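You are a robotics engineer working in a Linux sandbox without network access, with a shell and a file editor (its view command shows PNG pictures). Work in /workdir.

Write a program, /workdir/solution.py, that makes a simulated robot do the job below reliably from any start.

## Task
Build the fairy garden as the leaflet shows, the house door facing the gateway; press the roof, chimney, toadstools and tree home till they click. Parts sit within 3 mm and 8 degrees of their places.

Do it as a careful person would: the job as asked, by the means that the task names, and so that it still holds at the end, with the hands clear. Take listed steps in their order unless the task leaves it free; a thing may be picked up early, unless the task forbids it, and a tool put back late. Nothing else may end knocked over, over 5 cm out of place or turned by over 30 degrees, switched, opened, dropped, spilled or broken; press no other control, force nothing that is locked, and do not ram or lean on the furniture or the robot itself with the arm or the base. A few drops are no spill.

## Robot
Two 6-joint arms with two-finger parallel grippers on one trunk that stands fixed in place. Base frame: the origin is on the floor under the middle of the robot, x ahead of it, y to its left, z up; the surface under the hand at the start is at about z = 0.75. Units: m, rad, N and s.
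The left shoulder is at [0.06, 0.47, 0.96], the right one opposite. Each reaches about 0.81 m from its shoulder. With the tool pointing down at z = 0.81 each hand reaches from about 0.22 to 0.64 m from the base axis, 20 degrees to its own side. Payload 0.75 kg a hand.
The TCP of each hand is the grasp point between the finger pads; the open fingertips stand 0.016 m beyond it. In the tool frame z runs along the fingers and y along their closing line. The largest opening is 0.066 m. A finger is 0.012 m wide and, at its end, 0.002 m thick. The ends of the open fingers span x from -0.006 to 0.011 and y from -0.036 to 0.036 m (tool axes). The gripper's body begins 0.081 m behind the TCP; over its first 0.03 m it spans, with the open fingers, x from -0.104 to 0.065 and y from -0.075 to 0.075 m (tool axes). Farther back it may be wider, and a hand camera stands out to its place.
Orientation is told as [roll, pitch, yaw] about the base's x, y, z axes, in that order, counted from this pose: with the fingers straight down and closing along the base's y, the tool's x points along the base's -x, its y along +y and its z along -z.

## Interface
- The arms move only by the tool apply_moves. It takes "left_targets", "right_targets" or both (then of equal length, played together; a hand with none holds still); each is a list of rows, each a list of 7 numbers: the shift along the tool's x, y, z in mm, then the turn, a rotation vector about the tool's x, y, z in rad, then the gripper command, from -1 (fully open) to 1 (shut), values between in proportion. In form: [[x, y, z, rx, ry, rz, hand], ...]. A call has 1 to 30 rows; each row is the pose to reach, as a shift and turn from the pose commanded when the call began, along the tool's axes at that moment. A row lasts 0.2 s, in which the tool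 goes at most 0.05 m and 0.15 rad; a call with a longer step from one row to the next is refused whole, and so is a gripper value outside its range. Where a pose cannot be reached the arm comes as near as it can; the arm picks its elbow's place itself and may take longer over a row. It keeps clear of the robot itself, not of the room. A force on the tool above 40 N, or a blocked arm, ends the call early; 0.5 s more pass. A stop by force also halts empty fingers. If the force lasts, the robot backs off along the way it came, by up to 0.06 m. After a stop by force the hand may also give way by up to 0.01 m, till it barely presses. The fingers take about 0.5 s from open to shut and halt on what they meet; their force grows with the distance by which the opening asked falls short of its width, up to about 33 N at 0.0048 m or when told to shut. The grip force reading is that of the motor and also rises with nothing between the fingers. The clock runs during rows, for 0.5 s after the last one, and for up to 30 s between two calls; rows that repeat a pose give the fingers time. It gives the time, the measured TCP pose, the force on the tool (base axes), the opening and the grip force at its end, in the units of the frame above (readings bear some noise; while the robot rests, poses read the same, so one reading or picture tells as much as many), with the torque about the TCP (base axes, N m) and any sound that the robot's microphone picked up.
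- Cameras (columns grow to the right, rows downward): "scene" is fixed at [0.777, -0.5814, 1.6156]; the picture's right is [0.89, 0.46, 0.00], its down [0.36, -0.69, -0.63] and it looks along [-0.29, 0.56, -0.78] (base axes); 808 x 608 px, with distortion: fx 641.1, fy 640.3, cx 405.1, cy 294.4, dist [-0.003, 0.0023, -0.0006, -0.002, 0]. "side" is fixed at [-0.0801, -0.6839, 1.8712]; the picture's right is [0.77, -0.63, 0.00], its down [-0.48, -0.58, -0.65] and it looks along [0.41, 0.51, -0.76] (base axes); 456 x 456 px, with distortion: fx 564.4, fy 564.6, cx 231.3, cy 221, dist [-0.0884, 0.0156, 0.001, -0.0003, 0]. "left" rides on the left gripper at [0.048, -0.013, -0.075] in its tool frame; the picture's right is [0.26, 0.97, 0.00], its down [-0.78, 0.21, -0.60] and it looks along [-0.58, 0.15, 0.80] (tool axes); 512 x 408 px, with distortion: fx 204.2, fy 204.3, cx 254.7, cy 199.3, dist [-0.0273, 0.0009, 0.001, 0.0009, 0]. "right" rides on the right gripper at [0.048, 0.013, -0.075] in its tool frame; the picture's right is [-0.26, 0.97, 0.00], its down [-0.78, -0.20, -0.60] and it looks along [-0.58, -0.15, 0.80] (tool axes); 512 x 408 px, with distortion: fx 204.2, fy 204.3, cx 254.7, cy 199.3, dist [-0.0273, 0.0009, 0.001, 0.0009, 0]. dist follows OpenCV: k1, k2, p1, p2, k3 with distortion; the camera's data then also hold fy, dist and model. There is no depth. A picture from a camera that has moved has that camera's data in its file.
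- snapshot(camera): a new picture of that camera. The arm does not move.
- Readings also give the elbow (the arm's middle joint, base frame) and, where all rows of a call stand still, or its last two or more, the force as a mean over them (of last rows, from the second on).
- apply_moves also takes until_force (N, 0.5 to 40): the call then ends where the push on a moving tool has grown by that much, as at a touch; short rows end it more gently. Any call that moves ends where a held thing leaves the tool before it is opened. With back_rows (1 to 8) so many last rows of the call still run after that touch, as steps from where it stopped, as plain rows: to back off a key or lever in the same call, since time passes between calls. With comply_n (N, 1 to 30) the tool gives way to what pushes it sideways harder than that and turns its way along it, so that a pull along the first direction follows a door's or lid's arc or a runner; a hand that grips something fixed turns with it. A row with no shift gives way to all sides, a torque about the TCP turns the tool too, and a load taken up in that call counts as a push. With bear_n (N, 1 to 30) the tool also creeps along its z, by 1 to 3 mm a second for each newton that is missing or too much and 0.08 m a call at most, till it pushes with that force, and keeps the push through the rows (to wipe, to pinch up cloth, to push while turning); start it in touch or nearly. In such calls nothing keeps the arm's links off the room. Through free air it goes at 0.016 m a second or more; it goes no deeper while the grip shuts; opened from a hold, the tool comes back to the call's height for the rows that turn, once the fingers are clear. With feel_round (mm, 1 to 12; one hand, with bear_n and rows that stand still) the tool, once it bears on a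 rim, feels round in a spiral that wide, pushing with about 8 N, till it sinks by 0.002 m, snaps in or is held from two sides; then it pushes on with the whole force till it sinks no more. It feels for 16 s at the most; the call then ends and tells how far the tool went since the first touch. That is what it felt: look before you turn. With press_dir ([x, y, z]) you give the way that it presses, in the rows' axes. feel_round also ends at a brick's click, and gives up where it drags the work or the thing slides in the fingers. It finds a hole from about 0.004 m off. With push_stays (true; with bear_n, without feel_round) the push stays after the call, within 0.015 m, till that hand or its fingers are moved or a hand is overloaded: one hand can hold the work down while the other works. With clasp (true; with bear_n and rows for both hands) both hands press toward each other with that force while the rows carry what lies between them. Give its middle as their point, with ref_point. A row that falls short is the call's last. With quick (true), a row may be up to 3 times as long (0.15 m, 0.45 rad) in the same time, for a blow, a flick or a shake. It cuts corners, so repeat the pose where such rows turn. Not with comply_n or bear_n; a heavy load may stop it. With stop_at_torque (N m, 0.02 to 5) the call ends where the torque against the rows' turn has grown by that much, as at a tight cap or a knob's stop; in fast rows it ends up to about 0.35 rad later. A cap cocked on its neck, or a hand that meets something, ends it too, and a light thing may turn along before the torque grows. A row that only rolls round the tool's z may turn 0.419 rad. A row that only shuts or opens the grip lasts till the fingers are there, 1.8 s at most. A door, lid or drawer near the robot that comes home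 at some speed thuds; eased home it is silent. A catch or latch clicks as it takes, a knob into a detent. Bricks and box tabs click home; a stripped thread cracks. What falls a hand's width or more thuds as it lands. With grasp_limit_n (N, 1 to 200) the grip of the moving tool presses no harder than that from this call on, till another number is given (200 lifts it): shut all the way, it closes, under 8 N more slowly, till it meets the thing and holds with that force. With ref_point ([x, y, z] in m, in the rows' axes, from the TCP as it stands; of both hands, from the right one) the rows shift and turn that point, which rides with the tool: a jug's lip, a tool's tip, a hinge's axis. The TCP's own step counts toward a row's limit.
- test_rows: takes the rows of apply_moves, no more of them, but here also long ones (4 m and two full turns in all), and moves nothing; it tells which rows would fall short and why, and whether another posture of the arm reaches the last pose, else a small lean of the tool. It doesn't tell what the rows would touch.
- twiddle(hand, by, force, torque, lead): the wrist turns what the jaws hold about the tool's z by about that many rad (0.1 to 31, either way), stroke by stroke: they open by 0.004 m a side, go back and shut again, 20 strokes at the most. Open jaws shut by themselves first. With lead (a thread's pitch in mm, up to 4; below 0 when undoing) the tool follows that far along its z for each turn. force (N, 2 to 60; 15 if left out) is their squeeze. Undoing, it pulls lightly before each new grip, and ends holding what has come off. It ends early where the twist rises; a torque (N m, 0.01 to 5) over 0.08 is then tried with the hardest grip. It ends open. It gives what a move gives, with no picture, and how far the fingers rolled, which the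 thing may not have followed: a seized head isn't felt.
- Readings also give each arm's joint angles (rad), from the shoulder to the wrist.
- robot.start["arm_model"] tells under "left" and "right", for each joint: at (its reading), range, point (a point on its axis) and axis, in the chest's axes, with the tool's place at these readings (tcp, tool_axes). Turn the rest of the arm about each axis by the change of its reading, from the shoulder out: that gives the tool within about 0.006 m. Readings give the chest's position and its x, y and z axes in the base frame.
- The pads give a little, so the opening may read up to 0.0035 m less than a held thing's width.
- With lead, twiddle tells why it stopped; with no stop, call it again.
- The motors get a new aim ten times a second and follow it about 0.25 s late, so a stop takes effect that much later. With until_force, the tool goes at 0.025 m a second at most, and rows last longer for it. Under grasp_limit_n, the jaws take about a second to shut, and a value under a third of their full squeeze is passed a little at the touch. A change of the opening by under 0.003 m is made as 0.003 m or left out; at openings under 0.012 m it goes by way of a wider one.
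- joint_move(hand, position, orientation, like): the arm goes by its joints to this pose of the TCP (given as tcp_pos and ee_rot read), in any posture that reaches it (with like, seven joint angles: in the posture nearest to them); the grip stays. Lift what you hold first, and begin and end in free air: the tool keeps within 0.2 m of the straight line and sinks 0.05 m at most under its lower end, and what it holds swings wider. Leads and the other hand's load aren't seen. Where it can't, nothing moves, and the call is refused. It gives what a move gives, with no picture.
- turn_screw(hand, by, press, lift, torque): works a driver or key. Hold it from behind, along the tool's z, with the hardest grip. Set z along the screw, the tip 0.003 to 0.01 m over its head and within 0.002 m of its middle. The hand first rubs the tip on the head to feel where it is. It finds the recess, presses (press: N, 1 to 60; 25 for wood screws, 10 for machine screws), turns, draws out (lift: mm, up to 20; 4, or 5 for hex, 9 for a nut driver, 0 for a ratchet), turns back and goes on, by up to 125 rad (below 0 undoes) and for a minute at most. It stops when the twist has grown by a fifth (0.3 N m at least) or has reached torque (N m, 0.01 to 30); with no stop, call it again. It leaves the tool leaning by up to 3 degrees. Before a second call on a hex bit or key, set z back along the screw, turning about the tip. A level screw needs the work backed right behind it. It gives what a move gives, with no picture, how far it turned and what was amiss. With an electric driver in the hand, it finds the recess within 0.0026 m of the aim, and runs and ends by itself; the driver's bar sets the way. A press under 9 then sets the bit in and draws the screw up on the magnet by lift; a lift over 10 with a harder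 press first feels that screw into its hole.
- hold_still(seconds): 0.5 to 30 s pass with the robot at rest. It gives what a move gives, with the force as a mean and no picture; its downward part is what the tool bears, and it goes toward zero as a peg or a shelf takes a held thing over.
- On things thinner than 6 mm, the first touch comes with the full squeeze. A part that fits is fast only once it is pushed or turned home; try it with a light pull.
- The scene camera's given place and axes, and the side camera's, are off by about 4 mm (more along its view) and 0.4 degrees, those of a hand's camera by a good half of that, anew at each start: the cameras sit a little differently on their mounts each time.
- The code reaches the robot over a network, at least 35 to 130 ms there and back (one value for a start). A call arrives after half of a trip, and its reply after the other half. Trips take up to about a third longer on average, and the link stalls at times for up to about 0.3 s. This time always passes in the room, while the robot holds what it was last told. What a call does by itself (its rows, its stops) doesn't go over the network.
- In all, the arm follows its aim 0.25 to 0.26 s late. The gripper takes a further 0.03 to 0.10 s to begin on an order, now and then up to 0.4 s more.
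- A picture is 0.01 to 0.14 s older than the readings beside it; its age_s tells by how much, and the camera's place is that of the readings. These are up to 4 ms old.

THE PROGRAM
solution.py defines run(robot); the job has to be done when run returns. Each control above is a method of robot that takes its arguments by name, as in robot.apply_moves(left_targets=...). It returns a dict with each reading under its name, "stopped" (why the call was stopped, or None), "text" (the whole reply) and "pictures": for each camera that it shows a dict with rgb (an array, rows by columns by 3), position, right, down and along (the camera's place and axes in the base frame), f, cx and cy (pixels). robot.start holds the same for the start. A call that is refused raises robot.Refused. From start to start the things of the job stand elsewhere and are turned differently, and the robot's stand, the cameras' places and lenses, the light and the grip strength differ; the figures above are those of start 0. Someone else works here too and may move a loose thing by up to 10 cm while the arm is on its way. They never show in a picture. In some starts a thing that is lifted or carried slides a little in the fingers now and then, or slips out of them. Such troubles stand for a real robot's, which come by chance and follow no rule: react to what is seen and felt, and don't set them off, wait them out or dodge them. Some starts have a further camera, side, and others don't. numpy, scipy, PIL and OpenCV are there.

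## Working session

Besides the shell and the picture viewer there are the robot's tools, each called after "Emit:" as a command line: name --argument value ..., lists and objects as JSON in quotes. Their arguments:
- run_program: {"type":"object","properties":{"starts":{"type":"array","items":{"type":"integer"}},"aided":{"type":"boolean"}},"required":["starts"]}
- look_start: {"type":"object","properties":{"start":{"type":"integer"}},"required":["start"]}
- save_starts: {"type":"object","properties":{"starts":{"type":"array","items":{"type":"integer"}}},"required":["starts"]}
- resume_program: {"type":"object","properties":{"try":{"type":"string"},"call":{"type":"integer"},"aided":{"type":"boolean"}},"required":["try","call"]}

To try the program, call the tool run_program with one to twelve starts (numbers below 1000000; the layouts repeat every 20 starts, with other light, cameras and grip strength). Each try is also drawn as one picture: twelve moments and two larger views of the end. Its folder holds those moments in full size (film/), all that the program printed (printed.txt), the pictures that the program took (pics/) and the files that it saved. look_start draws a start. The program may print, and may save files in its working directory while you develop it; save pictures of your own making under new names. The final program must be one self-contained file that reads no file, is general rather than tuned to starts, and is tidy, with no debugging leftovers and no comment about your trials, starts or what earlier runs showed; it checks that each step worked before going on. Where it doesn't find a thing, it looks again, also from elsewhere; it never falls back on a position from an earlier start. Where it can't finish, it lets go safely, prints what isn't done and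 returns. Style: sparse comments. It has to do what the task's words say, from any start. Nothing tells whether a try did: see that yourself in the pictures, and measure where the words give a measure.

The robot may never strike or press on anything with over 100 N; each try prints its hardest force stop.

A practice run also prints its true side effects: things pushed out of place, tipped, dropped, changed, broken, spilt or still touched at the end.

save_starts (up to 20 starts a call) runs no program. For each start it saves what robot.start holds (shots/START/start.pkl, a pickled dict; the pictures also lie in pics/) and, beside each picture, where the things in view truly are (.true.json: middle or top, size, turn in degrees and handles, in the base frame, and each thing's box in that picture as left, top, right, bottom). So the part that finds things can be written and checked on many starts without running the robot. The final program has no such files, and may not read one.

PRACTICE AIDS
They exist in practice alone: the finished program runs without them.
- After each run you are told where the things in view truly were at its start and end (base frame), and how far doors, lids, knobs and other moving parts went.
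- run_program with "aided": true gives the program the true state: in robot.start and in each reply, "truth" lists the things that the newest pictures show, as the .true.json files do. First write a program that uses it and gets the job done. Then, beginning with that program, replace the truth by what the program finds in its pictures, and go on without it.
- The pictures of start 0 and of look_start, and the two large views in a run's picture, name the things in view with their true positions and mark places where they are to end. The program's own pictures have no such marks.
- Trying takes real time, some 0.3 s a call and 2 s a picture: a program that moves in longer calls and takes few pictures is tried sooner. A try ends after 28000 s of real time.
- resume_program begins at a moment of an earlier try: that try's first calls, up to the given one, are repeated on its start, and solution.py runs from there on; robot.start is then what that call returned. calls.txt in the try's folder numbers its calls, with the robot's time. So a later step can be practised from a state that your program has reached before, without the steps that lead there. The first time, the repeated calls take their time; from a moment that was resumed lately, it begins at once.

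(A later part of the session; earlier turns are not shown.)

Emit:
run_program --starts '[121,122,123,124,125,126,127,128,129,130,131,132]' --aided true

```text
start 121: the program ran to its end; ended at 666 s after 321 calls; force stops 0; side effects: none; picture: runs/035_start121/film.png
truly, at the start (base frame, m): garden saucer middle [0.366, 0.008, 0.767], turned 179.0 degrees; pot house middle [0.617, -0.259, 0.777], turned 76.0 degrees; round stepping stone middle [0.518, -0.163, 0.758], turned -68.0 degrees; square stepping stone middle [0.344, 0.173, 0.758], turned -131.0 degrees; three-sided stepping stone middle [0.325, -0.312, 0.758], turned -96.0 degrees; little flower pot middle [0.742, -0.253, 0.769], turned -139.0 degrees; fence panel middle [0.452, 0.365, 0.78], turned -92.0 degrees; fence panel middle [0.497, 0.363, 0.78], turned -92.0 degrees; fence panel middle [0.542, 0.362, 0.78], turned -92.0 degrees; garden gateway middle [0.587, 0.36, 0.798], turned -92.0 degrees; house roof middle [0.579, -0.055, 0.773], turned 65.0 degrees; chimney middle [0.506, 0.451, 0.756], turned 57.0 degrees; tall stalk middle [0.663, 0.282, 0.757], turned -15.0 degrees; red toadstool cap middle [0.414, -0.182, 0.76], turned 136.0 degrees; short stalk middle [0.371, 0.38, 0.757], turned -162.0 degrees; orange toadstool cap middle [0.656, -0.396, 0.759], turned 147.0 degrees
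truly, at the end (base frame, m): garden saucer middle [0.366, 0.008, 0.767], turned 179.0 degrees; pot house middle [0.617, -0.259, 0.777], turned 76.0 degrees; round stepping stone middle [0.518, -0.163, 0.758], turned -68.0 degrees; square stepping stone middle [0.344, 0.173, 0.758], turned -131.0 degrees; three-sided stepping stone middle [0.325, -0.312, 0.758], turned -96.0 degrees; little flower pot middle [0.742, -0.253, 0.769], turned -139.0 degrees; fence panel middle [0.3, 0.085, 0.79], turned -139.0 degrees; fence panel middle [0.268, 0.034, 0.79], turned 76.0 degrees; fence panel middle [0.442, 0.074, 0.79], turned -49.0 degrees; garden gateway middle [0.366, 0.106, 0.808], turned 179.0 degrees; house roof middle [0.579, -0.055, 0.773], turned 65.0 degrees; chimney middle [0.506, 0.451, 0.756], turned 57.0 degrees; tall stalk middle [0.663, 0.282, 0.757], turned -15.0 degrees; red toadstool cap middle [0.414, -0.182, 0.76], turned 136.0 degrees; short stalk middle [0.371, 0.38, 0.757], turned -162.0 degrees; orange toadstool cap middle [0.656, -0.396, 0.759], turned 147.0 degrees

start 122: the program ran to its end; ended at 929 s after 420 calls; force stops 0; side effects: none; picture: runs/035_start122/film.png
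truly, at the start (base frame, m): garden saucer middle [0.545, 0.04, 0.767], turned -90.0 degrees; pot house middle [0.39, -0.376, 0.777], turned 60.0 degrees; round stepping stone middle [0.403, -0.165, 0.758], turned -168.0 degrees; square stepping stone middle [0.471, -0.336, 0.758], turned -114.0 degrees; three-sided stepping stone middle [0.374, -0.112, 0.758], turned 67.0 degrees; little flower pot middle [0.632, -0.289, 0.769], turned -145.0 degrees; fence panel middle [0.45, 0.34, 0.78], turned -90.0 degrees; fence panel middle [0.495, 0.34, 0.78], turned -90.0 degrees; fence panel middle [0.54, 0.34, 0.78], turned -90.0 degrees; garden gateway middle [0.585, 0.34, 0.798], turned -90.0 degrees; house roof middle [0.613, -0.146, 0.771], turned 2.0 degrees; chimney middle [0.638, 0.206, 0.756], turned -124.0 degrees; tall stalk middle [0.379, 0.17, 0.757], turned 103.0 degrees; red toadstool cap middle [0.435, -0.239, 0.76], turned -95.0 degrees; short stalk middle [0.592, 0.416, 0.757], turned 179.0 degrees; orange toadstool cap middle [0.492, -0.217, 0.759], turned 163.0 degrees
truly, at the end (base frame, m): garden saucer middle [0.354, 0.055, 0.767], turned -86.0 degrees; pot house middle [0.39, -0.376, 0.777], turned 60.0 degrees; round stepping stone middle [0.403, -0.165, 0.758], turned -168.0 degrees; square stepping stone middle [0.471, -0.336, 0.758], turned -114.0 degrees; three-sided stepping stone middle [0.374, -0.112, 0.758], turned 67.0 degrees; little flower pot middle [0.632, -0.289, 0.769], turned -145.0 degrees; fence panel middle [0.283, -0.017, 0.79], turned -45.0 degrees; fence panel middle [0.337, -0.044, 0.79], turned -9.0 degrees; fence panel middle [0.281, 0.126, 0.79], turned -134.0 degrees; garden gateway middle [0.257, 0.047, 0.808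], turned -86.0 degrees; house roof middle [0.613, -0.146, 0.771], turned 2.0 degrees; chimney middle [0.638, 0.206, 0.756], turned -124.0 degrees; tall stalk middle [0.274, 0.245, 0.757], turned 45.0 degrees; red toadstool cap middle [0.435, -0.239, 0.76], turned -95.0 degrees; short stalk middle [0.592, 0.416, 0.757], turned 179.0 degrees; orange toadstool cap middle [0.492, -0.217, 0.759], turned 163.0 degrees

start 123: the program ran to its end; ended at 825 s after 364 calls; force stops 0; side effects: none; picture: runs/035_start123/film.png
truly, at the start (base frame, m): garden saucer middle [0.422, 0.027, 0.767], turned 179.0 degrees; pot house middle [0.635, -0.353, 0.777], turned -107.0 degrees; round stepping stone middle [0.451, -0.4, 0.758], turned -108.0 degrees; square stepping stone middle [0.692, -0.265, 0.758], turned -166.0 degrees; three-sided stepping stone middle [0.582, -0.115, 0.758], turned -72.0 degrees; little flower pot middle [0.422, -0.145, 0.769], turned -88.0 degrees; fence panel middle [0.443, 0.366, 0.78], turned -92.0 degrees; fence panel middle [0.488, 0.364, 0.78], turned -92.0 degrees; fence panel middle [0.533, 0.363, 0.78], turned -92.0 degrees; garden gateway middle [0.578, 0.362, 0.798], turned -92.0 degrees; house roof middle [0.451, -0.262, 0.768], turned -73.0 degrees; chimney middle [0.384, 0.378, 0.756], turned -92.0 degrees; tall stalk middle [0.685, 0.312, 0.757], turned -143.0 degrees; red toadstool cap middle [0.334, -0.158, 0.76], turned 133.0 degrees; short stalk middle [0.646, 0.059, 0.757], turned 121.0 degrees; orange toadstool cap middle [0.336, -0.234, 0.759], turned 90.0 degrees
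truly, at the end (base frame, m): garden saucer middle [0.351, 0.014, 0.767], turned 178.0 degrees; pot house middle [0.635, -0.353, 0.777], turned -107.0 degrees; round stepping stone middle [0.451, -0.4, 0.758], turned -108.0 degrees; square stepping stone middle [0.692, -0.265, 0.758], turned -166.0 degrees; three-sided stepping stone middle [0.582, -0.115, 0.758], turned -72.0 degrees; little flower pot middle [0.422, -0.145, 0.769], turned -88.0 degrees; fence panel middle [0.287, 0.092, 0.79], turned 40.0 degrees; fence panel middle [0.253, 0.041, 0.79], turned -105.0 degrees; fence panel middle [0.429, 0.079, 0.79], turned 129.0 degrees; garden gateway middle [0.352, 0.112, 0.808], turned 178.0 degrees; house roof middle [0.451, -0.262, 0.768], turned -73.0 degrees; chimney middle [0.384, 0.378, 0.756], turned -92.0 degrees; tall stalk middle [0.685, 0.312, 0.757], turned -143.0 degrees; red toadstool cap middle [0.334, -0.158, 0.76], turned 133.0 degrees; short stalk middle [0.646, 0.059, 0.757], turned 121.0 degrees; orange toadstool cap middle [0.336, -0.234, 0.759], turned 90.0 degrees

start 124: the program ran to its end; ended at 1051 s after 479 calls; force stops 0; side effects: none; picture: runs/035_start124/film.png
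truly, at the start (base frame, m): garden saucer middle [0.578, 0.046, 0.767], turned -91.0 degrees; pot house middle [0.592, -0.295, 0.777], turned 40.0 degrees; round stepping stone middle [0.481, -0.398, 0.758], turned -4.0 degrees; square stepping stone middle [0.58, -0.384, 0.758], turned -108.0 degrees; three-sided stepping stone middle [0.414, -0.181, 0.758], turned 111.0 degrees; little flower pot middle [0.543, -0.143, 0.769], turned 106.0 degrees; fence panel middle [0.368, 0.349, 0.78], turned -96.0 degrees; fence panel middle [0.413, 0.344, 0.78], turned -96.0 degrees; fence panel middle [0.458, 0.339, 0.78], turned -96.0 degrees; garden gateway middle [0.502, 0.335, 0.798], turned -96.0 degrees; house roof middle [0.359, -0.05, 0.768], turned 178.0 degrees; chimney middle [0.367, 0.091, 0.756], turned 105.0 degrees; tall stalk middle [0.7, 0.31, 0.757], turned -26.0 degrees; red toadstool cap middle [0.313, -0.197, 0.76], turned -154.0 degrees; short stalk middle [0.34, 0.419, 0.757], turned 99.0 degrees; orange toadstool cap middle [0.469, -0.19, 0.759], turned 37.0 degrees
truly, at the end (base frame, m): garden saucer middle [0.359, 0.019, 0.767], turned -90.0 degrees; pot house middle [0.592, -0.295, 0.777], turned 40.0 degrees; round stepping stone middle [0.481, -0.398, 0.758], turned -4.0 degrees; square stepping stone middle [0.58, -0.384, 0.758], turned -108.0 degrees; three-sided stepping stone middle [0.414, -0.181, 0.758], turned 111.0 degrees; little flower pot middle [0.543, -0.143, 0.769], turned 106.0 degrees; fence panel middle [0.283, -0.048, 0.79], turned -49.0 degrees; fence panel middle [0.335, -0.079, 0.79], turned -13.0 degrees; fence panel middle [0.355, 0.164, 0.775], turned 70.0 degrees; garden gateway middle [0.262, 0.018, 0.808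], turned 90.0 degrees; house roof middle [0.445, -0.276, 0.768], turned 178.0 degrees; chimney middle [0.271, 0.238, 0.757], turned 42.0 degrees; tall stalk middle [0.7, 0.31, 0.757], turned -26.0 degrees; red toadstool cap middle [0.313, -0.197, 0.76], turned -154.0 degrees; short stalk middle [0.34, 0.419, 0.757], turned 99.0 degrees; orange toadstool cap middle [0.469, -0.19, 0.759], turned 37.0 degrees
 + "_targets": targets.tolist()}, **options)
  File "/workdir/dev/job.py", line 46, in call
    if name!='snapshot' and s.last.get('clock',0)>G.get('cap',2100): raise TimeoutError('cap')
                                                                     ^^^^^^^^^^^^^^^^^^^^^^^^^
TimeoutError: cap

start 125: the program ran to its end; ended at 756 s after 400 calls; force stops 0; side effects: none; picture: runs/035_start125/film.png
truly, at the start (base frame, m): garden saucer middle [0.545, 0.09, 0.767], turned -90.0 degrees; pot house middle [0.715, -0.307, 0.777], turned -48.0 degrees; round stepping stone middle [0.383, -0.226, 0.758], turned -165.0 degrees; square stepping stone middle [0.492, -0.107, 0.758], turned -6.0 degrees; three-sided stepping stone middle [0.512, -0.238, 0.758], turned 20.0 degrees; little flower pot middle [0.584, -0.175, 0.769], turned -87.0 degrees; fence panel middle [0.424, 0.398, 0.78], turned -79.0 degrees; fence panel middle [0.468, 0.407, 0.78], turned -79.0 degrees; fence panel middle [0.513, 0.415, 0.78], turned -79.0 degrees; garden gateway middle [0.557, 0.423, 0.798], turned -79.0 degrees; house roof middle [0.662, -0.2, 0.768], turned -161.0 degrees; chimney middle [0.392, 0.459, 0.757], turned 124.0 degrees; tall stalk middle [0.368, 0.023, 0.757], turned 55.0 degrees; red toadstool cap middle [0.554, -0.103, 0.76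], turned -68.0 degrees; short stalk middle [0.486, 0.242, 0.757], turned 146.0 degrees; orange toadstool cap middle [0.423, -0.131, 0.759], turned -52.0 degrees
truly, at the end (base frame, m): garden saucer middle [0.351, 0.015, 0.767], turned -93.0 degrees; pot house middle [0.715, -0.307, 0.777], turned -48.0 degrees; round stepping stone middle [0.383, -0.226, 0.758], turned -165.0 degrees; square stepping stone middle [0.492, -0.107, 0.758], turned -6.0 degrees; three-sided stepping stone middle [0.512, -0.238, 0.758], turned 20.0 degrees; little flower pot middle [0.584, -0.175, 0.769], turned -87.0 degrees; fence panel middle [0.272, -0.048, 0.79], turned -51.0 degrees; fence panel middle [0.322, -0.082, 0.79], turned -17.0 degrees; fence panel middle [0.287, 0.094, 0.79], turned -142.0 degrees; garden gateway middle [0.254, 0.019, 0.808], turned -93.0 degrees; house roof middle [0.662, -0.2, 0.768], turned -161.0 degrees; chimney middle [0.392, 0.459, 0.757], turned 124.0 degrees; tall stalk middle [0.578, -0.329, 0.757], turned 22.0 degrees; red toadstool cap middle [0.554, -0.103, 0.76], turned -68.0 degrees; short stalk middle [0.502, 0.258, 0.758], turned 54.0 degrees; orange toadstool cap middle [0.423, -0.131, 0.759], turned -52.0 degrees

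start 126: the program ran to its end; ended at 549 s after 333 calls; force stops 0; side effects: none; picture: runs/035_start126/film.png
truly, at the start (base frame, m): garden saucer middle [0.541, 0.053, 0.767], turned -92.0 degrees; pot house middle [0.621, -0.237, 0.777], turned -85.0 degrees; round stepping stone middle [0.735, -0.29, 0.758], turned 21.0 degrees; square stepping stone middle [0.426, -0.228, 0.758], turned 105.0 degrees; three-sided stepping stone middle [0.397, -0.137, 0.758], turned -64.0 degrees; little flower pot middle [0.334, -0.068, 0.769], turned -14.0 degrees; fence panel middle [0.392, 0.347, 0.78], turned -88.0 degrees; fence panel middle [0.437, 0.348, 0.78], turned -88.0 degrees; fence panel middle [0.482, 0.35, 0.78], turned -88.0 degrees; garden gateway middle [0.527, 0.351, 0.798], turned -88.0 degrees; house roof middle [0.648, -0.131, 0.773], turned 135.0 degrees; chimney middle [0.691, 0.277, 0.756], turned -68.0 degrees; tall stalk middle [0.5, 0.435, 0.757], turned -34.0 degrees; red toadstool cap middle [0.411, -0.321, 0.76], turned 135.0 degrees; short stalk middle [0.345, 0.084, 0.757], turned -33.0 degrees; orange toadstool cap middle [0.515, -0.26, 0.759], turned 77.0 degrees
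truly, at the end (base frame, m): garden saucer middle [0.351, 0.021, 0.767], turned -89.0 degrees; pot house middle [0.621, -0.237, 0.777], turned -85.0 degrees; round stepping stone middle [0.735, -0.29, 0.758], turned 21.0 degrees; square stepping stone middle [0.426, -0.228, 0.758], turned 105.0 degrees; three-sided stepping stone middle [0.397, -0.137, 0.758], turned -64.0 degrees; little flower pot middle [0.503, -0.188, 0.769], turned -20.0 degrees; fence panel middle [0.278, -0.049, 0.79], turned -47.0 degrees; fence panel middle [0.33, -0.078, 0.79], turned 168.0 degrees; fence panel middle [0.281, 0.095, 0.79], turned -137.0 degrees; garden gateway middle [0.254, 0.017, 0.808], turned -88.0 degrees; house roof middle [0.648, -0.131, 0.773], turned 135.0 degrees; chimney middle [0.691, 0.277, 0.756], turned -68.0 degrees; tall stalk middle [0.5, 0.435, 0.757], turned -34.0 degrees; red toadstool cap middle [0.411, -0.321, 0.76], turned 135.0 degrees; short stalk middle [0.263, 0.237, 0.757], turned -91.0 degrees; orange toadstool cap middle [0.515, -0.26, 0.759], turned 77.0 degrees

start 127: the program ran to its end; ended at 1010 s after 475 calls; force stops 0; side effects: none; picture: runs/035_start127/film.png
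truly, at the start (base frame, m): garden saucer middle [0.556, 0.056, 0.767], turned -91.0 degrees; pot house middle [0.73, -0.238, 0.777], turned -10.0 degrees; round stepping stone middle [0.343, -0.174, 0.758], turned -155.0 degrees; square stepping stone middle [0.427, -0.115, 0.758], turned -125.0 degrees; three-sided stepping stone middle [0.341, -0.024, 0.758], turned -78.0 degrees; little flower pot middle [0.273, -0.043, 0.769], turned 77.0 degrees; fence panel middle [0.468, 0.336, 0.78], turned -93.0 degrees; fence panel middle [0.513, 0.334, 0.78], turned -93.0 degrees; fence panel middle [0.558, 0.331, 0.78], turned -93.0 degrees; garden gateway middle [0.603, 0.329, 0.798], turned -93.0 degrees; house roof middle [0.537, -0.226, 0.777], turned -60.0 degrees; chimney middle [0.469, 0.433, 0.756], turned 54.0 degrees; tall stalk middle [0.343, 0.144, 0.757], turned -73.0 degrees; red toadstool cap middle [0.338, -0.297, 0.76], turned -15.0 degrees; short stalk middle [0.376, 0.25, 0.757], turned -174.0 degrees; orange toadstool cap middle [0.641, -0.282, 0.759], turned 38.0 degrees
truly, at the end (base frame, m): garden saucer middle [0.352, 0.039, 0.767], turned -96.0 degrees; pot house middle [0.73, -0.238, 0.777], turned -10.0 degrees; round stepping stone middle [0.343, -0.174, 0.758], turned -155.0 degrees; square stepping stone middle [0.427, -0.115, 0.758], turned -125.0 degrees; three-sided stepping stone middle [0.549, -0.329, 0.758], turned -127.0 degrees; little flower pot middle [0.418, -0.243, 0.769], turned 77.0 degrees; fence panel middle [0.27, -0.021, 0.79], turned -54.0 degrees; fence panel middle [0.32, -0.057, 0.79], turned 161.0 degrees; fence panel middle [0.292, 0.12, 0.79], turned 37.0 degrees; garden gateway middle [0.255, 0.047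, 0.808], turned -96.0 degrees; house roof middle [0.537, -0.226, 0.777], turned -60.0 degrees; chimney middle [0.469, 0.433, 0.756], turned 54.0 degrees; tall stalk middle [0.325, 0.36, 0.757], turned 179.0 degrees; red toadstool cap middle [0.338, -0.297, 0.76], turned -15.0 degrees; short stalk middle [0.376, 0.25, 0.757], turned -174.0 degrees; orange toadstool cap middle [0.641, -0.282, 0.759], turned 38.0 degrees

start 128: the program ran to its end; ended at 574 s after 360 calls; force stops 0; side effects: none; picture: runs/035_start128/film.png
truly, at the start (base frame, m): garden saucer middle [0.545, 0.09, 0.767], turned -90.0 degrees; pot house middle [0.567, -0.245, 0.777], turned 136.0 degrees; round stepping stone middle [0.353, -0.082, 0.758], turned -157.0 degrees; square stepping stone middle [0.463, -0.314, 0.758], turned -70.0 degrees; three-sided stepping stone middle [0.451, -0.104, 0.758], turned 13.0 degrees; little flower pot middle [0.344, -0.156, 0.769], turned -83.0 degrees; fence panel middle [0.49, 0.39, 0.78], turned -93.0 degrees; fence panel middle [0.535, 0.388, 0.78], turned -93.0 degrees; fence panel middle [0.58, 0.385, 0.78], turned -93.0 degrees; garden gateway middle [0.625, 0.383, 0.798], turned -93.0 degrees; house roof middle [0.545, -0.116, 0.768], turned -101.0 degrees; chimney middle [0.397, 0.086, 0.756], turned 112.0 degrees; tall stalk middle [0.394, 0.154, 0.757], turned -41.0 degrees; red toadstool cap middle [0.433, -0.242, 0.76], turned 40.0 degrees; short stalk middle [0.424, 0.253, 0.757], turned 2.0 degrees; orange toadstool cap middle [0.679, -0.301, 0.759], turned -139.0 degrees
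truly, at the end (base frame, m): garden saucer middle [0.351, 0.025, 0.767], turned -94.0 degrees; pot house middle [0.412, 0.045, 0.798], turned -92.0 degrees; round stepping stone middle [0.384, -0.327, 0.758], turned -157.0 degrees; square stepping stone middle [0.463, -0.314, 0.758], turned -70.0 degrees; three-sided stepping stone middle [0.451, -0.104, 0.758], turned 13.0 degrees; little flower pot middle [0.344, -0.156, 0.769], turned -83.0 degrees; fence panel middle [0.49, 0.39, 0.78], turned -93.0 degrees; fence panel middle [0.535, 0.388, 0.78], turned -93.0 degrees; fence panel middle [0.58, 0.385, 0.78], turned -93.0 degrees; garden gateway middle [0.625, 0.383, 0.798], turned -93.0 degrees; house roof middle [0.412, 0.045, 0.837], turned -57.0 degrees; chimney middle [0.412, 0.045, 0.861], turned -137.0 degrees; tall stalk middle [0.354, 0.391, 0.757], turned 135.0 degrees; red toadstool cap middle [0.433, -0.242, 0.76], turned 40.0 degrees; short stalk middle [0.424, 0.253, 0.757], turned 2.0 degrees; orange toadstool cap middle [0.679, -0.301, 0.759], turned -139.0 degrees

start 129: the program ran to its end; ended at 1051 s after 496 calls; force stops 0; side effects: garden gate is still touched; picture: runs/035_start129/film.png
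truly, at the start (base frame, m): garden saucer middle [0.555, 0.026, 0.767], turned -90.0 degrees; pot house middle [0.475, -0.407, 0.777], turned 87.0 degrees; round stepping stone middle [0.267, -0.169, 0.758], turned -149.0 degrees; square stepping stone middle [0.562, -0.258, 0.758], turned -145.0 degrees; three-sided stepping stone middle [0.345, -0.067, 0.758], turned 52.0 degrees; little flower pot middle [0.509, -0.313, 0.769], turned 21.0 degrees; fence panel middle [0.439, 0.357, 0.78], turned -93.0 degrees; fence panel middle [0.484, 0.354, 0.78], turned -93.0 degrees; fence panel middle [0.529, 0.352, 0.78], turned -93.0 degrees; garden gateway middle [0.574, 0.35, 0.798], turned -93.0 degrees; house roof middle [0.658, -0.161, 0.772], turned 85.0 degrees; chimney middle [0.365, 0.284, 0.756], turned -109.0 degrees; tall stalk middle [0.45, 0.412, 0.757], turned 77.0 degrees; red toadstool cap middle [0.477, -0.145, 0.76], turned -120.0 degrees; short stalk middle [0.607, 0.205, 0.757], turned 140.0 degrees; orange toadstool cap middle [0.383, 0.054, 0.759], turned -55.0 degrees
truly, at the end (base frame, m): garden saucer middle [0.36, 0.026, 0.767], turned -91.0 degrees; pot house middle [0.475, -0.407, 0.777], turned 87.0 degrees; round stepping stone middle [0.267, -0.169, 0.758], turned -149.0 degrees; square stepping stone middle [0.562, -0.258, 0.758], turned -145.0 degrees; three-sided stepping stone middle [0.458, -0.247, 0.758], turned 68.0 degrees; little flower pot middle [0.509, -0.313, 0.769], turned 21.0 degrees; fence panel middle [0.284, -0.04, 0.79], turned 132.0 degrees; fence panel middle [0.337, -0.072, 0.79], turned -14.0 degrees; fence panel middle [0.293, 0.102, 0.79], turned 41.0 degrees; garden gateway middle [0.568, 0.351, 0.798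], turned -92.0 degrees; house roof middle [0.658, -0.161, 0.772], turned 85.0 degrees; chimney middle [0.365, 0.284, 0.756], turned -109.0 degrees; tall stalk middle [0.45, 0.412, 0.757], turned 77.0 degrees; red toadstool cap middle [0.477, -0.145, 0.76], turned -120.0 degrees; short stalk middle [0.607, 0.205, 0.757], turned 140.0 degrees; orange toadstool cap middle [0.281, 0.233, 0.759], turned -55.0 degrees
 + "_targets": targets.tolist()}, **options)
  File "/workdir/dev/job.py", line 46, in call
    if name!='snapshot' and s.last.get('clock',0)>G.get('cap',2100): raise TimeoutError('cap')
                                                                     ^^^^^^^^^^^^^^^^^^^^^^^^^
TimeoutError: cap

start 130: the program ran to its end; ended at 657 s after 396 calls; force stops 0; side effects: none; picture: runs/035_start130/film.png
truly, at the start (base frame, m): garden saucer middle [0.564, 0.023, 0.767], turned -93.0 degrees; pot house middle [0.635, -0.303, 0.777], turned 112.0 degrees; round stepping stone middle [0.288, -0.291, 0.758], turned -33.0 degrees; square stepping stone middle [0.291, -0.103, 0.758], turned -109.0 degrees; three-sided stepping stone middle [0.292, -0.036, 0.758], turned -74.0 degrees; little flower pot middle [0.435, -0.152, 0.769], turned 19.0 degrees; fence panel middle [0.45, 0.34, 0.78], turned -90.0 degrees; fence panel middle [0.495, 0.34, 0.78], turned -90.0 degrees; fence panel middle [0.54, 0.34, 0.78], turned -90.0 degrees; garden gateway middle [0.585, 0.34, 0.798], turned -90.0 degrees; house roof middle [0.554, -0.211, 0.768], turned -95.0 degrees; chimney middle [0.578, 0.445, 0.756], turned 171.0 degrees; tall stalk middle [0.345, 0.046, 0.757], turned 38.0 degrees; red toadstool cap middle [0.379, -0.241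, 0.76], turned -179.0 degrees; short stalk middle [0.391, 0.354, 0.757], turned 27.0 degrees; orange toadstool cap middle [0.371, -0.05, 0.759], turned -6.0 degrees
truly, at the end (base frame, m): garden saucer middle [0.367, 0.037, 0.767], turned -91.0 degrees; pot house middle [0.425, 0.062, 0.798], turned -84.0 degrees; round stepping stone middle [0.288, -0.291, 0.758], turned -33.0 degrees; square stepping stone middle [0.291, -0.103, 0.758], turned -109.0 degrees; three-sided stepping stone middle [0.331, 0.266, 0.758], turned -172.0 degrees; little flower pot middle [0.435, -0.152, 0.769], turned 19.0 degrees; fence panel middle [0.45, 0.34, 0.78], turned -90.0 degrees; fence panel middle [0.495, 0.34, 0.78], turned -90.0 degrees; fence panel middle [0.54, 0.34, 0.78], turned -90.0 degrees; garden gateway middle [0.585, 0.34, 0.798], turned -90.0 degrees; house roof middle [0.425, 0.062, 0.837], turned -136.0 degrees; chimney middle [0.425, 0.062, 0.861], turned -101.0 degrees; tall stalk middle [0.453, -0.235, 0.757], turned -156.0 degrees; red toadstool cap middle [0.379, -0.241, 0.76], turned -179.0 degrees; short stalk middle [0.391, 0.354, 0.757], turned 27.0 degrees; orange toadstool cap middle [0.515, -0.323, 0.759], turned -5.0 degrees

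start 131: the program ran to its end; ended at 1003 s after 495 calls; force stops 0; side effects: none; picture: runs/035_start131/film.png
truly, at the start (base frame, m): garden saucer middle [0.578, 0.073, 0.767], turned -91.0 degrees; pot house middle [0.711, -0.194, 0.777], turned -171.0 degrees; round stepping stone middle [0.476, -0.379, 0.758], turned 25.0 degrees; square stepping stone middle [0.537, -0.259, 0.758], turned -145.0 degrees; three-sided stepping stone middle [0.36, -0.175, 0.758], turned -69.0 degrees; little flower pot middle [0.426, -0.102, 0.769], turned 86.0 degrees; fence panel middle [0.498, 0.42, 0.78], turned -94.0 degrees; fence panel middle [0.543, 0.417, 0.78], turned -94.0 degrees; fence panel middle [0.588, 0.414, 0.78], turned -94.0 degrees; garden gateway middle [0.633, 0.411, 0.798], turned -94.0 degrees; house roof middle [0.692, -0.305, 0.768], turned -45.0 degrees; chimney middle [0.509, 0.232, 0.756], turned -109.0 degrees; tall stalk middle [0.396, 0.317, 0.757], turned -31.0 degrees; red toadstool cap middle [0.485, -0.116, 0.76], turned -176.0 degrees; short stalk middle [0.398, 0.164, 0.757], turned 32.0 degrees; orange toadstool cap middle [0.59, -0.14, 0.759], turned -34.0 degrees
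truly, at the end (base frame, m): garden saucer middle [0.348, 0.041, 0.767], turned -90.0 degrees; pot house middle [0.711, -0.194, 0.777], turned -171.0 degrees; round stepping stone middle [0.476, -0.379, 0.758], turned 25.0 degrees; square stepping stone middle [0.537, -0.259, 0.758], turned -145.0 degrees; three-sided stepping stone middle [0.36, -0.175, 0.758], turned -69.0 degrees; little flower pot middle [0.45, -0.207, 0.769], turned 161.0 degrees; fence panel middle [0.274, -0.027, 0.79], turned -48.0 degrees; fence panel middle [0.326, -0.058, 0.79], turned 167.0 degrees; fence panel middle [0.28, 0.116, 0.79], turned -137.0 degrees; garden gateway middle [0.252, 0.039, 0.808], turned -90.0 degrees; house roof middle [0.692, -0.305, 0.768], turned -45.0 degrees; chimney middle [0.509, 0.232, 0.756], turned -109.0 degrees; tall stalk middle [0.396, 0.317, 0.757], turned -31.0 degrees; red toadstool cap middle [0.485, -0.116, 0.76], turned -176.0 degrees; short stalk middle [0.381, 0.395, 0.757], turned 24.0 degrees; orange toadstool cap middle [0.59, -0.14, 0.759], turned -34.0 degrees

start 132: the program ran to its end; ended at 568 s after 348 calls; force stops 0; side effects: none; picture: runs/035_start132/film.png
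truly, at the start (base frame, m): garden saucer middle [0.55, 0.023, 0.767], turned -88.0 degrees; pot house middle [0.501, -0.2, 0.777], turned -68.0 degrees; round stepping stone middle [0.579, -0.191, 0.758], turned 133.0 degrees; square stepping stone middle [0.362, 0.133, 0.758], turned -141.0 degrees; three-sided stepping stone middle [0.356, -0.226, 0.758], turned 153.0 degrees; little flower pot middle [0.473, -0.399, 0.769], turned 37.0 degrees; fence panel middle [0.424, 0.387, 0.78], turned -100.0 degrees; fence panel middle [0.468, 0.38, 0.78], turned -100.0 degrees; fence panel middle [0.512, 0.372, 0.78], turned -100.0 degrees; garden gateway middle [0.557, 0.364, 0.798], turned -100.0 degrees; house roof middle [0.639, -0.287, 0.768], turned -109.0 degrees; chimney middle [0.379, 0.188, 0.756], turned 180.0 degrees; tall stalk middle [0.623, 0.425, 0.757], turned 109.0 degrees; red toadstool cap middle [0.319, -0.006, 0.76], turned 135.0 degrees; short stalk middle [0.559, 0.208, 0.757], turned -97.0 degrees; orange toadstool cap middle [0.518, -0.317, 0.759], turned -130.0 degrees
truly, at the end (base frame, m): garden saucer middle [0.353, 0.018, 0.767], turned -86.0 degrees; pot house middle [0.501, -0.2, 0.777], turned -68.0 degrees; round stepping stone middle [0.579, -0.191, 0.758], turned 133.0 degrees; square stepping stone middle [0.293, 0.239, 0.758], turned 135.0 degrees; three-sided stepping stone middle [0.356, -0.226, 0.758], turned 153.0 degrees; little flower pot middle [0.473, -0.399, 0.769], turned 37.0 degrees; fence panel middle [0.282, -0.054, 0.79], turned 136.0 degrees; fence panel middle [0.336, -0.082, 0.79], turned -10.0 degrees; fence panel middle [0.28, 0.088, 0.79], turned -134.0 degrees; garden gateway middle [0.256, 0.01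, 0.808], turned -87.0 degrees; house roof middle [0.639, -0.287, 0.768], turned -109.0 degrees; chimney middle [0.283, 0.136, 0.757], turned -89.0 degrees; tall stalk middle [0.623, 0.425, 0.757], turned 109.0 degrees; red toadstool cap middle [0.473, 0.209, 0.76], turned 164.0 degrees; short stalk middle [0.559, 0.208, 0.757], turned -97.0 degrees; orange toadstool cap middle [0.518, -0.317, 0.759], turned -130.0 degrees
```

```bash
cd /workdir && python dev/sm.py 035 2>&1 | cut -c1-220 | head -150
```

```text
035_start121 begin 0, fence 3 0  DROP@157 <186 fence 3 isn't where it was>r <217 fence 3 has moved>r <230 fence 3 can't be gripped>, fence 3  | BAD round stone [-130.  166.] dz -21 tilt 0 yaw 113; square stone [  47. -13
035_start122 begin 0 p, fence 1 0  DROP@122 <127 stopped in row 17 (left hand): held thi> DROP@177 DROP@222, fence 1 H | BAD round stone [248.  32.] dz -21 tilt 0 yaw -82; square stone [420. 123.] dz -21 tilt 0 yaw -28; 
035_start123 begin 0, fence 1  DROP@92 DROP@137 DROP@181, gateway  | BAD round stone [-89. 408.] dz -21 tilt 0 yaw 74; square stone [-329.  301.] dz -21 tilt 0 yaw 16; three-sided stone [-235.  187.] dz -21 tilt 0 yaw 11
035_start124 begin 0 pp, fence 2  DROP@181, fence 3 0  DROP@264r <298 fence 3 has moved>r <314 fence 3 has moved> <343 fence 3 isn't between fingers>, gateway  DROP@365H, fence 3 0  <473 fence 3 isn't between fingers> CR
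035_start125 begin 0 p, fence 2  DROP@166H, gateway  DROP@291 DROP@328H | BAD round stone [264.  43.] dz -21 tilt 0 yaw -72; square stone [136. 181.] dz -21 tilt 0 yaw 87; three-sided stone [244. 240.] dz -21 tilt 0 yaw 
035_start126 begin 0 pp, fence 2  DROP@185H, gateway  | BAD round stone [343. 377.] dz -21 tilt 0 yaw 110; square stone [272. 105.] dz -21 tilt 0 yaw -166; three-sided stone [159. 109.] dz -21 tilt 0 yaw 25; house [288. 
035_start127 begin 0 ppp, fence 2  DROP@221 DROP@266H, fence 3  DROP@369, gateway  | BAD round stone [238.  11.] dz -21 tilt 0 yaw -59; square stone [167. 125.] dz -21 tilt 0 yaw -29; three-sided stone [345. 300.] dz -21
035_start128 begin 0 pp <108 stopped in row 5 (left hand): held thin>, chimney 2 !!! doubted ['house'], house 0  <344 house doesn't sit right> | BAD round stone [374.  55.] dz -21 tilt 0 yaw -63; square stone [352. 169.]
035_start129 begin 0 pp, fence 1  DROP@146 <191 fence 1 isn't between fingers>r <220 fence 1 isn't between fingers>rp, fence 2  DROP@314 <347 fence 2 has moved> DROP@378, gateway 0  CRASH TimeoutError: cap | BAD round st
035_start130 begin 0 ppp <119 saucer isn't where it was>, chimney !!! doubted ['house'], house 0  <372 house doesn't sit right> | BAD round stone [354. -75.] dz -21 tilt 0 yaw 58; square stone [163. -40.] dz -21 tilt 0 y
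035_start131 begin 0 pp, fence 1  DROP@147, fence 2  DROP@231p, fence 3  DROP@344 <388 fence 3 isn't between fingers>p, gateway  | BAD round stone [445. 126.] dz -21 tilt 0 yaw 115; square stone [322. 223.] dz -21 tilt 0
035_start132 begin 0 pp, fence 1  DROP@142 <174 fence 1 isn't between fingers>, fence 2 2, gateway  | BAD round stone [249. 209.] dz -21 tilt 0 yaw -141; square stone [-203.  -10.] dz -21 tilt 0 yaw -139; three-sided sto
```

```bash
cd /workdir && cat dev/assemble.py && wc src/*.py && df -h /workdir | tail -1 && ls runs | tail -30
```

```text
import glob,re
out=''.join(open(f).read() for f in sorted(glob.glob('/workdir/src/[a-z]_*.py')))
out='\n'.join(l for l in out.split('\n') if not l.rstrip().endswith('# dev'))
open('/workdir/final.py','w').write(out); compile(out,'final','exec'); print(len(out.split('\n')),'lines; longest',max(map(len,out.split('\n'))))
   139    679   4859 src/a_base.py
   107    663   5395 src/b_shape.py
   201   1433  11230 src/c_view.py
   240   1839  13561 src/d_kit.py
   219   1299  10656 src/e_arm.py
   220   1763  13171 src/f_room.py
   237   1637  13501 src/g_find.py
   158    745   6871 src/h_job.py
   371   2453  21875 src/i_scout.py
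   550   3208  28627 src/j_build.py
  2442  15719 129746 total
/dev/vda        252G   49G   34G  60% /
032_start86
032_start87
032_start88
033_start103
033_start106
033_start96
034_start109
034_start110
034_start111
034_start112
034_start113
034_start114
034_start115
034_start116
034_start117
034_start118
034_start119
034_start120
035_start121
035_start122
035_start123
035_start124
035_start125
035_start126
035_start127
035_start128
035_start129
035_start130
035_start131
035_start132
```

```bash
cd /workdir && grep -v "^ *call\|^look" runs/035_start128/dev.txt | tail -40 | cut -c1-200; echo ------; grep -v "^ *call" runs/035_start130/dev.txt | tail -30 | cut -c1-200; grep -n "# dev" src/*.py | cut -c1-170
```

```text
 251 p56  pick chimney left tilt 23.93 off [-0.5 -0.8 -0.2 -1.5 0.3 3.0] width 13.40 14.80
 256 p58    in hand 0.87 [0.3 0.3 -0.4 -1.0 -41.6 1.1] [0.0 -0.1 -0.1]
 263 p60    in hand 0.88 [-1.0 0.5 0.5 -0.2 -5.8 0.3] [0.1 0.1 -0.0]
 265 p60    at [0.0 0.0] [0.5 -0.7 1.0 9.5 23.9 -19.3] | true-est [-0.1 0.5 0.8] yaw -42 tilt 2 z 106.0
 268 p60    in [1.5 -0.9 6.0 5.5 13.4 -17.9] [-0.2 -1.2 5.3]
 276 p62    in hand 0.88 [-0.6 0.6 0.4 0.1 13.3 0.0] [0.2 0.1 0.0]
 278 p62    at [0.0 0.0] [0.1 0.5 0.8 -14.4 3.6 3.1] | true-est [0.4 1.1 1.0] yaw -41 tilt 1 z 106.0
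 281 p62    in [0.1 0.1 1.1 -15.1 1.9 3.6] [-0.3 0.2 1.4]
 282 p62    press 8 0.37 [0.6 0.0 11.4] 0
 283 p62     # heard snap
 283 p62    press 11 1.49 [0.7 1.2 16.4] 1
 288 p64    left True 0.91 [0.1 -0.1 0.0 3.7 -0.0 -2.2] | true-est [-0.2 1.4 0.7] yaw -41 tilt 0 z 97.0
 288 p64  twist -11.00 left 0.10
 308 p67    door 0 655.32 103.44
 308 p67    left False 0.89 [-0.3 0.5 -0.0 -3.0 10.7 -173.5] | true-est [-0.1 0.4 0.0] yaw -8 tilt 0 z 21.0
 308 p67    left True 0.88 [-0.1 -0.0 0.3 4.0 5.2 -3.0] | true-est [-0.1 0.4 0.7] yaw 27 tilt 0 z 68.0
 308 p67    left True 0.79 [0.2 0.2 -0.5 10.1 1.4 -0.3] | true-est [-0.1 0.4 0.7] yaw -52 tilt 0 z 97.0
 312 p69    door 0 725.98 65.03
 312 p69    left False 0.87 [-0.2 0.4 -0.0 2.4 7.5 -184.1] | true-est [-0.1 0.4 0.0] yaw -8 tilt 0 z 21.0
 315 p71    door 0 684.68 78.03
 315 p71    left False 0.87 [-0.2 0.5 0.1 0.3 5.5 -182.1] | true-est [-0.1 0.4 0.0] yaw -8 tilt 0 z 21.0
 315 p71  doubted ['house']
 315 p71  ===== house clock 496.60 cpu 82
 319 p73    door 0 833.04 190.36
 319 p73    left False 0.88 [-0.2 0.2 0.0 -0.8 8.6 -185.0] | true-est [-0.1 0.4 0.0] yaw -8 tilt 0 z 21.0
 323 p75    door 0 638.35 88.25
 323 p75    left False 0.87 [-0.2 0.4 0.1 2.3 3.9 -188.3] | true-est [-0.1 0.4 0.0] yaw -8 tilt 0 z 21.0
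 327 p77    door 358 631.58 226.02
 327 p77    left False 0.88 [-0.2 0.2 0.0 -6.0 6.3 -175.5] | true-est [-0.1 0.4 0.0] yaw -8 tilt 0 z 21.0
 327 p77  twist 10.06 left 0.10
 344 p78  MISHAP the house doesn't sit right
 353 p80    door 0 741.41 87.06
 353 p80    left False 0.88 [0.3 -0.1 0.2 -2.1 6.0 -27.3] | true-est [0.8 1.5 0.0] yaw 2 tilt 0 z 21.0
 357 p82    door 0 741.44 136.71
 357 p82    left False 0.89 [0.2 0.3 0.2 0.6 8.6 -22.3] | true-est [0.8 1.5 0.0] yaw 2 tilt 0 z 21.0
 357 p82    left True 0.86 [0.3 0.0 0.4 2.4 3.6 -2.4] | true-est [0.8 1.5 0.7] yaw 37 tilt 0 z 68.0
 357 p82    left True 0.79 [0.6 0.3 -0.4 9.1 -1.4 0.3] | true-est [0.8 1.5 0.7] yaw -43 tilt 0 z 97.0
 357 p82  doubted []
 360 p82  JUDGE BAD round stone [374.  55.] dz -21 tilt 0 yaw -63; square stone [352. 169.] dz -21 tilt 0 yaw 24; three-sided stone [122. 175.] dz -21 tilt 0 yaw 107; tall stalk [-407.  -93.] dz -42 t
 360 p82  END clock 574.10 cpu 88 MB 322
------
 334 p76    left False 0.88 [-0.1 -0.6 -0.1 3.4 10.2 216.2] | true-est [1.0 -0.4 0.0] yaw 18 tilt 0 z 21.0
 334 p76    left True 0.83 [-0.1 -0.4 0.4 2.2 4.4 0.9] | true-est [1.0 -0.4 0.7] yaw -34 tilt 0 z 68.0
 334 p76    left True 0.81 [0.0 -0.2 -0.2 -1.7 0.2 0.6] | true-est [1.0 -0.4 0.7] yaw 1 tilt 0 z 97.0
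 338 p78    door 10 571.15 18.47
 338 p78    left False 0.71 [-0.4 -0.6 0.6 3.3 2.8 229.0] | true-est [1.0 -0.4 0.0] yaw 18 tilt 0 z 21.0
 341 p80    door 0 526.25 26.49
 341 p80    left False 0.84 [-0.1 -1.0 0.1 -4.0 6.8 215.7] | true-est [1.0 -0.4 0.0] yaw 18 tilt 0 z 21.0
 341 p80  doubted ['house']
 341 p80  ===== house clock 561.00 cpu 88
 345 p82    door 0 537.57 65.38
 345 p82    left False 0.82 [-0.9 -1.1 0.5 3.5 6.3 202.2] | true-est [1.0 -0.4 0.0] yaw 18 tilt 0 z 21.0
 349 p84    door 0 575.11 75.80
 349 p84    left False 0.82 [0.1 -0.8 -0.1 -1.1 8.5 208.8] | true-est [1.0 -0.4 0.0] yaw 18 tilt 0 z 21.0
 354 p86    door 2 258.57 -61.71
 354 p86    left False 0.82 [0.0 -0.5 -0.1 -2.6 9.5 196.4] | true-est [1.0 -0.4 0.0] yaw 18 tilt 0 z 21.0
 354 p86  twist -11.25 left 0.09
 372 p87  MISHAP the house doesn't sit right
 381 p89    door 0 819.98 162.62
 381 p89    left False 0.85 [-0.0 0.5 0.0 0.5 11.1 54.5] | true-est [-1.0 -0.4 0.0] yaw 7 tilt 0 z 21.0
 385 p91    door 0 553.58 113.45
 385 p91    left False 0.82 [-0.0 0.2 -0.0 -1.9 7.5 42.4] | true-est [-1.0 -0.4 0.0] yaw 7 tilt 0 z 21.0
 389 p93    door 0 585.86 137.00
 389 p93    left False 0.89 [0.1 1.0 0.0 5.9 3.9 50.9] | true-est [-1.0 -0.4 0.0] yaw 7 tilt 0 z 21.0
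 389 p93    left True 0.85 [0.1 0.3 0.4 2.3 3.1 -0.9] | true-est [-1.0 -0.4 0.7] yaw -45 tilt 0 z 68.0
 389 p93    left True 0.78 [0.2 -0.1 -0.1 -0.0 -0.8 1.1] | true-est [-1.0 -0.4 0.7] yaw -10 tilt 0 z 97.0
 393 p95    door 0 602.94 18.46
 393 p95    left False 0.79 [0.1 0.4 0.1 1.8 4.0 49.4] | true-est [-1.0 -0.4 0.0] yaw 7 tilt 0 z 21.0
 393 p95  doubted []
 396 p95  JUDGE BAD round stone [354. -75.] dz -21 tilt 0 yaw 58; square stone [163. -40.] dz -21 tilt 0 yaw -18; three-sided stone [-228.   26.] dz -21 tilt 0 yaw -81; tall stalk [228.  21.] dz -42 t
 396 p95  END clock 657.20 cpu 96 MB 323
src/e_arm.py:158:            log("  press", force, (start - self.pose[2, 3]) / MM, self.force, self.clicks)  # dev
src/h_job.py:103:            log("  risk", arm.hand, risk, len(path), risk > most) if risk > 1 else None  # dev
src/h_job.py:118:        looked(view)  # dev
src/h_job.py:157:        fitted(thing, views, pose, fit)  # dev
src/i_scout.py:73:        fitted(self.saucer, [view], pose, fit)  # dev
src/i_scout.py:133:                log("found", thing.name, rating, pose[:3, 3] / MM, np.degrees(np.arccos(pose[2, 2])), *(r for r, _ in leads[1:2]))  # dev
src/i_scout.py:157:        log("rummage", part.name, *(x for r, p in leads[:3] for x in (r, place(p, part.shape.middle)[0] / MM, np.degrees(np.arccos(p[2, 2])))))  # dev
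src/i_scout.py:178:            log(thing.name, fit and fit.score)  # dev
src/i_scout.py:239:            fitted(thing, [view], pose, fit)  # dev
src/i_scout.py:259:        log("  regain", *ratings, gap(part.pose, fits[np.argmax(ratings)].pose) @ np.kron(np.eye(2), axes) / MM)  # dev
src/i_scout.py:284:            log("study", part.name, *(f"{r:.2f}/{norm(place(p, part.shape.middle)[0] - part.middle) / MM:.0f}" for r, _, p in found[:5]))  # dev
src/i_scout.py:331:            log("  ends", stalk.ends, *(fit.score for fit in fits))  # dev
src/i_scout.py:349:                log("pedestal", score, np.degrees(heading(pose[:3, 0])), seen[:3, 3] / MM, foot / MM)  # dev
src/i_scout.py:360:        log("  door", 2 * best, votes[best], np.roll(votes, -best)[8:-7].max())  # dev
src/j_build.py:51:        log("direct", part.name, move.hand, move.cost, *(f"{hand} {taking[hand].min():.1f} {leaving[hand].min():.1f}" for hand in HANDS))  # dev
src/j_build.py:56:                log("  wedged", wedged.hand, wedged.cost, gap(np.eye(4), wedged.slant) / MM, wedged.width, wedged.opening)  # dev
src/j_build.py:65:            log("  via", move.hand, cost, move.cost, move.spots and move.spots[0][:3, 3] / MM)  # dev
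src/j_build.py:69:                    log("  passing", hands[0], passing.cost, passing.meeting and passing.meeting[0][:3, 3] / MM)  # dev
src/j_build.py:134:        log("  aim", fit.score, shift / MM)  # dev
src/j_build.py:140:        log("rake", hand, cost, way, (place(tool, np.array([PAD, 0, TIP]))[0] - part.middle) / MM)  # dev
src/j_build.py:158:        log("pick", part.name, arm.hand, "tilt", np.degrees(np.arccos(-tool[2, 2])), "off", off / MM, "width", arm.width / MM, move.width / MM)  # dev
src/j_build.py:185:        log("  meet", fit.score, fit.count, gap(part.pose, fit.pose) / MM)  # dev
src/j_build.py:194:        log("  stays", fit.score, fit.count, fit.surprise, gap(support.pose, fit.pose) / MM)  # dev
src/j_build.py:223:        log("put", part.name, gap(pose, part.pose) / MM, arm.force)  # dev
src/j_build.py:256:        log("bay", start / MM, spot / MM, best[0], [thing.name for thing in blocking])  # dev
src/j_build.py:281:        log("rim", arm.hand, costs.min(), arm.width / MM, gap(start @ grasp, arm.pose) / MM)  # dev
src/j_build.py:286:                log("  dragged", gap(end @ grasp, arm.pose) / MM, arm.force, arm.width / MM)  # dev
src/j_build.py:318:        log("  in hand", round(score, 2), gap(part.pose, pose) @ np.kron(np.eye(2), arm.pose[:3, :3]) / MM, gap(base.pose, found[base][0])[:3] / MM)  #
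src/j_build.py:343:                log("  again", off / MM)  # dev
src/j_build.py:346:            log("  at", aside[:2] / MM, gap(over(0), part.pose) / MM, report(self, part))  # dev
src/j_build.py:350:            log("  in", gap(goal, part.pose) / MM, arm.force)  # dev
src/j_build.py:383:        log("  left", part.clicked, round(score, 2), gap(part.pose, pose) / MM, report(self, part))  # dev
src/j_build.py:423:        log("twist", np.degrees(angle), move.hand, move.cost)  # dev
src/j_build.py:480:        log("doubted", [part.name for part in doubted])  # dev
src/j_build.py:511:                log("MISHAP", mishap)  # dev
src/j_build.py:527:                    checkpoint(self, name)  # dev
src/j_build.py:530:                checkpoint(self, "review")  # dev
```

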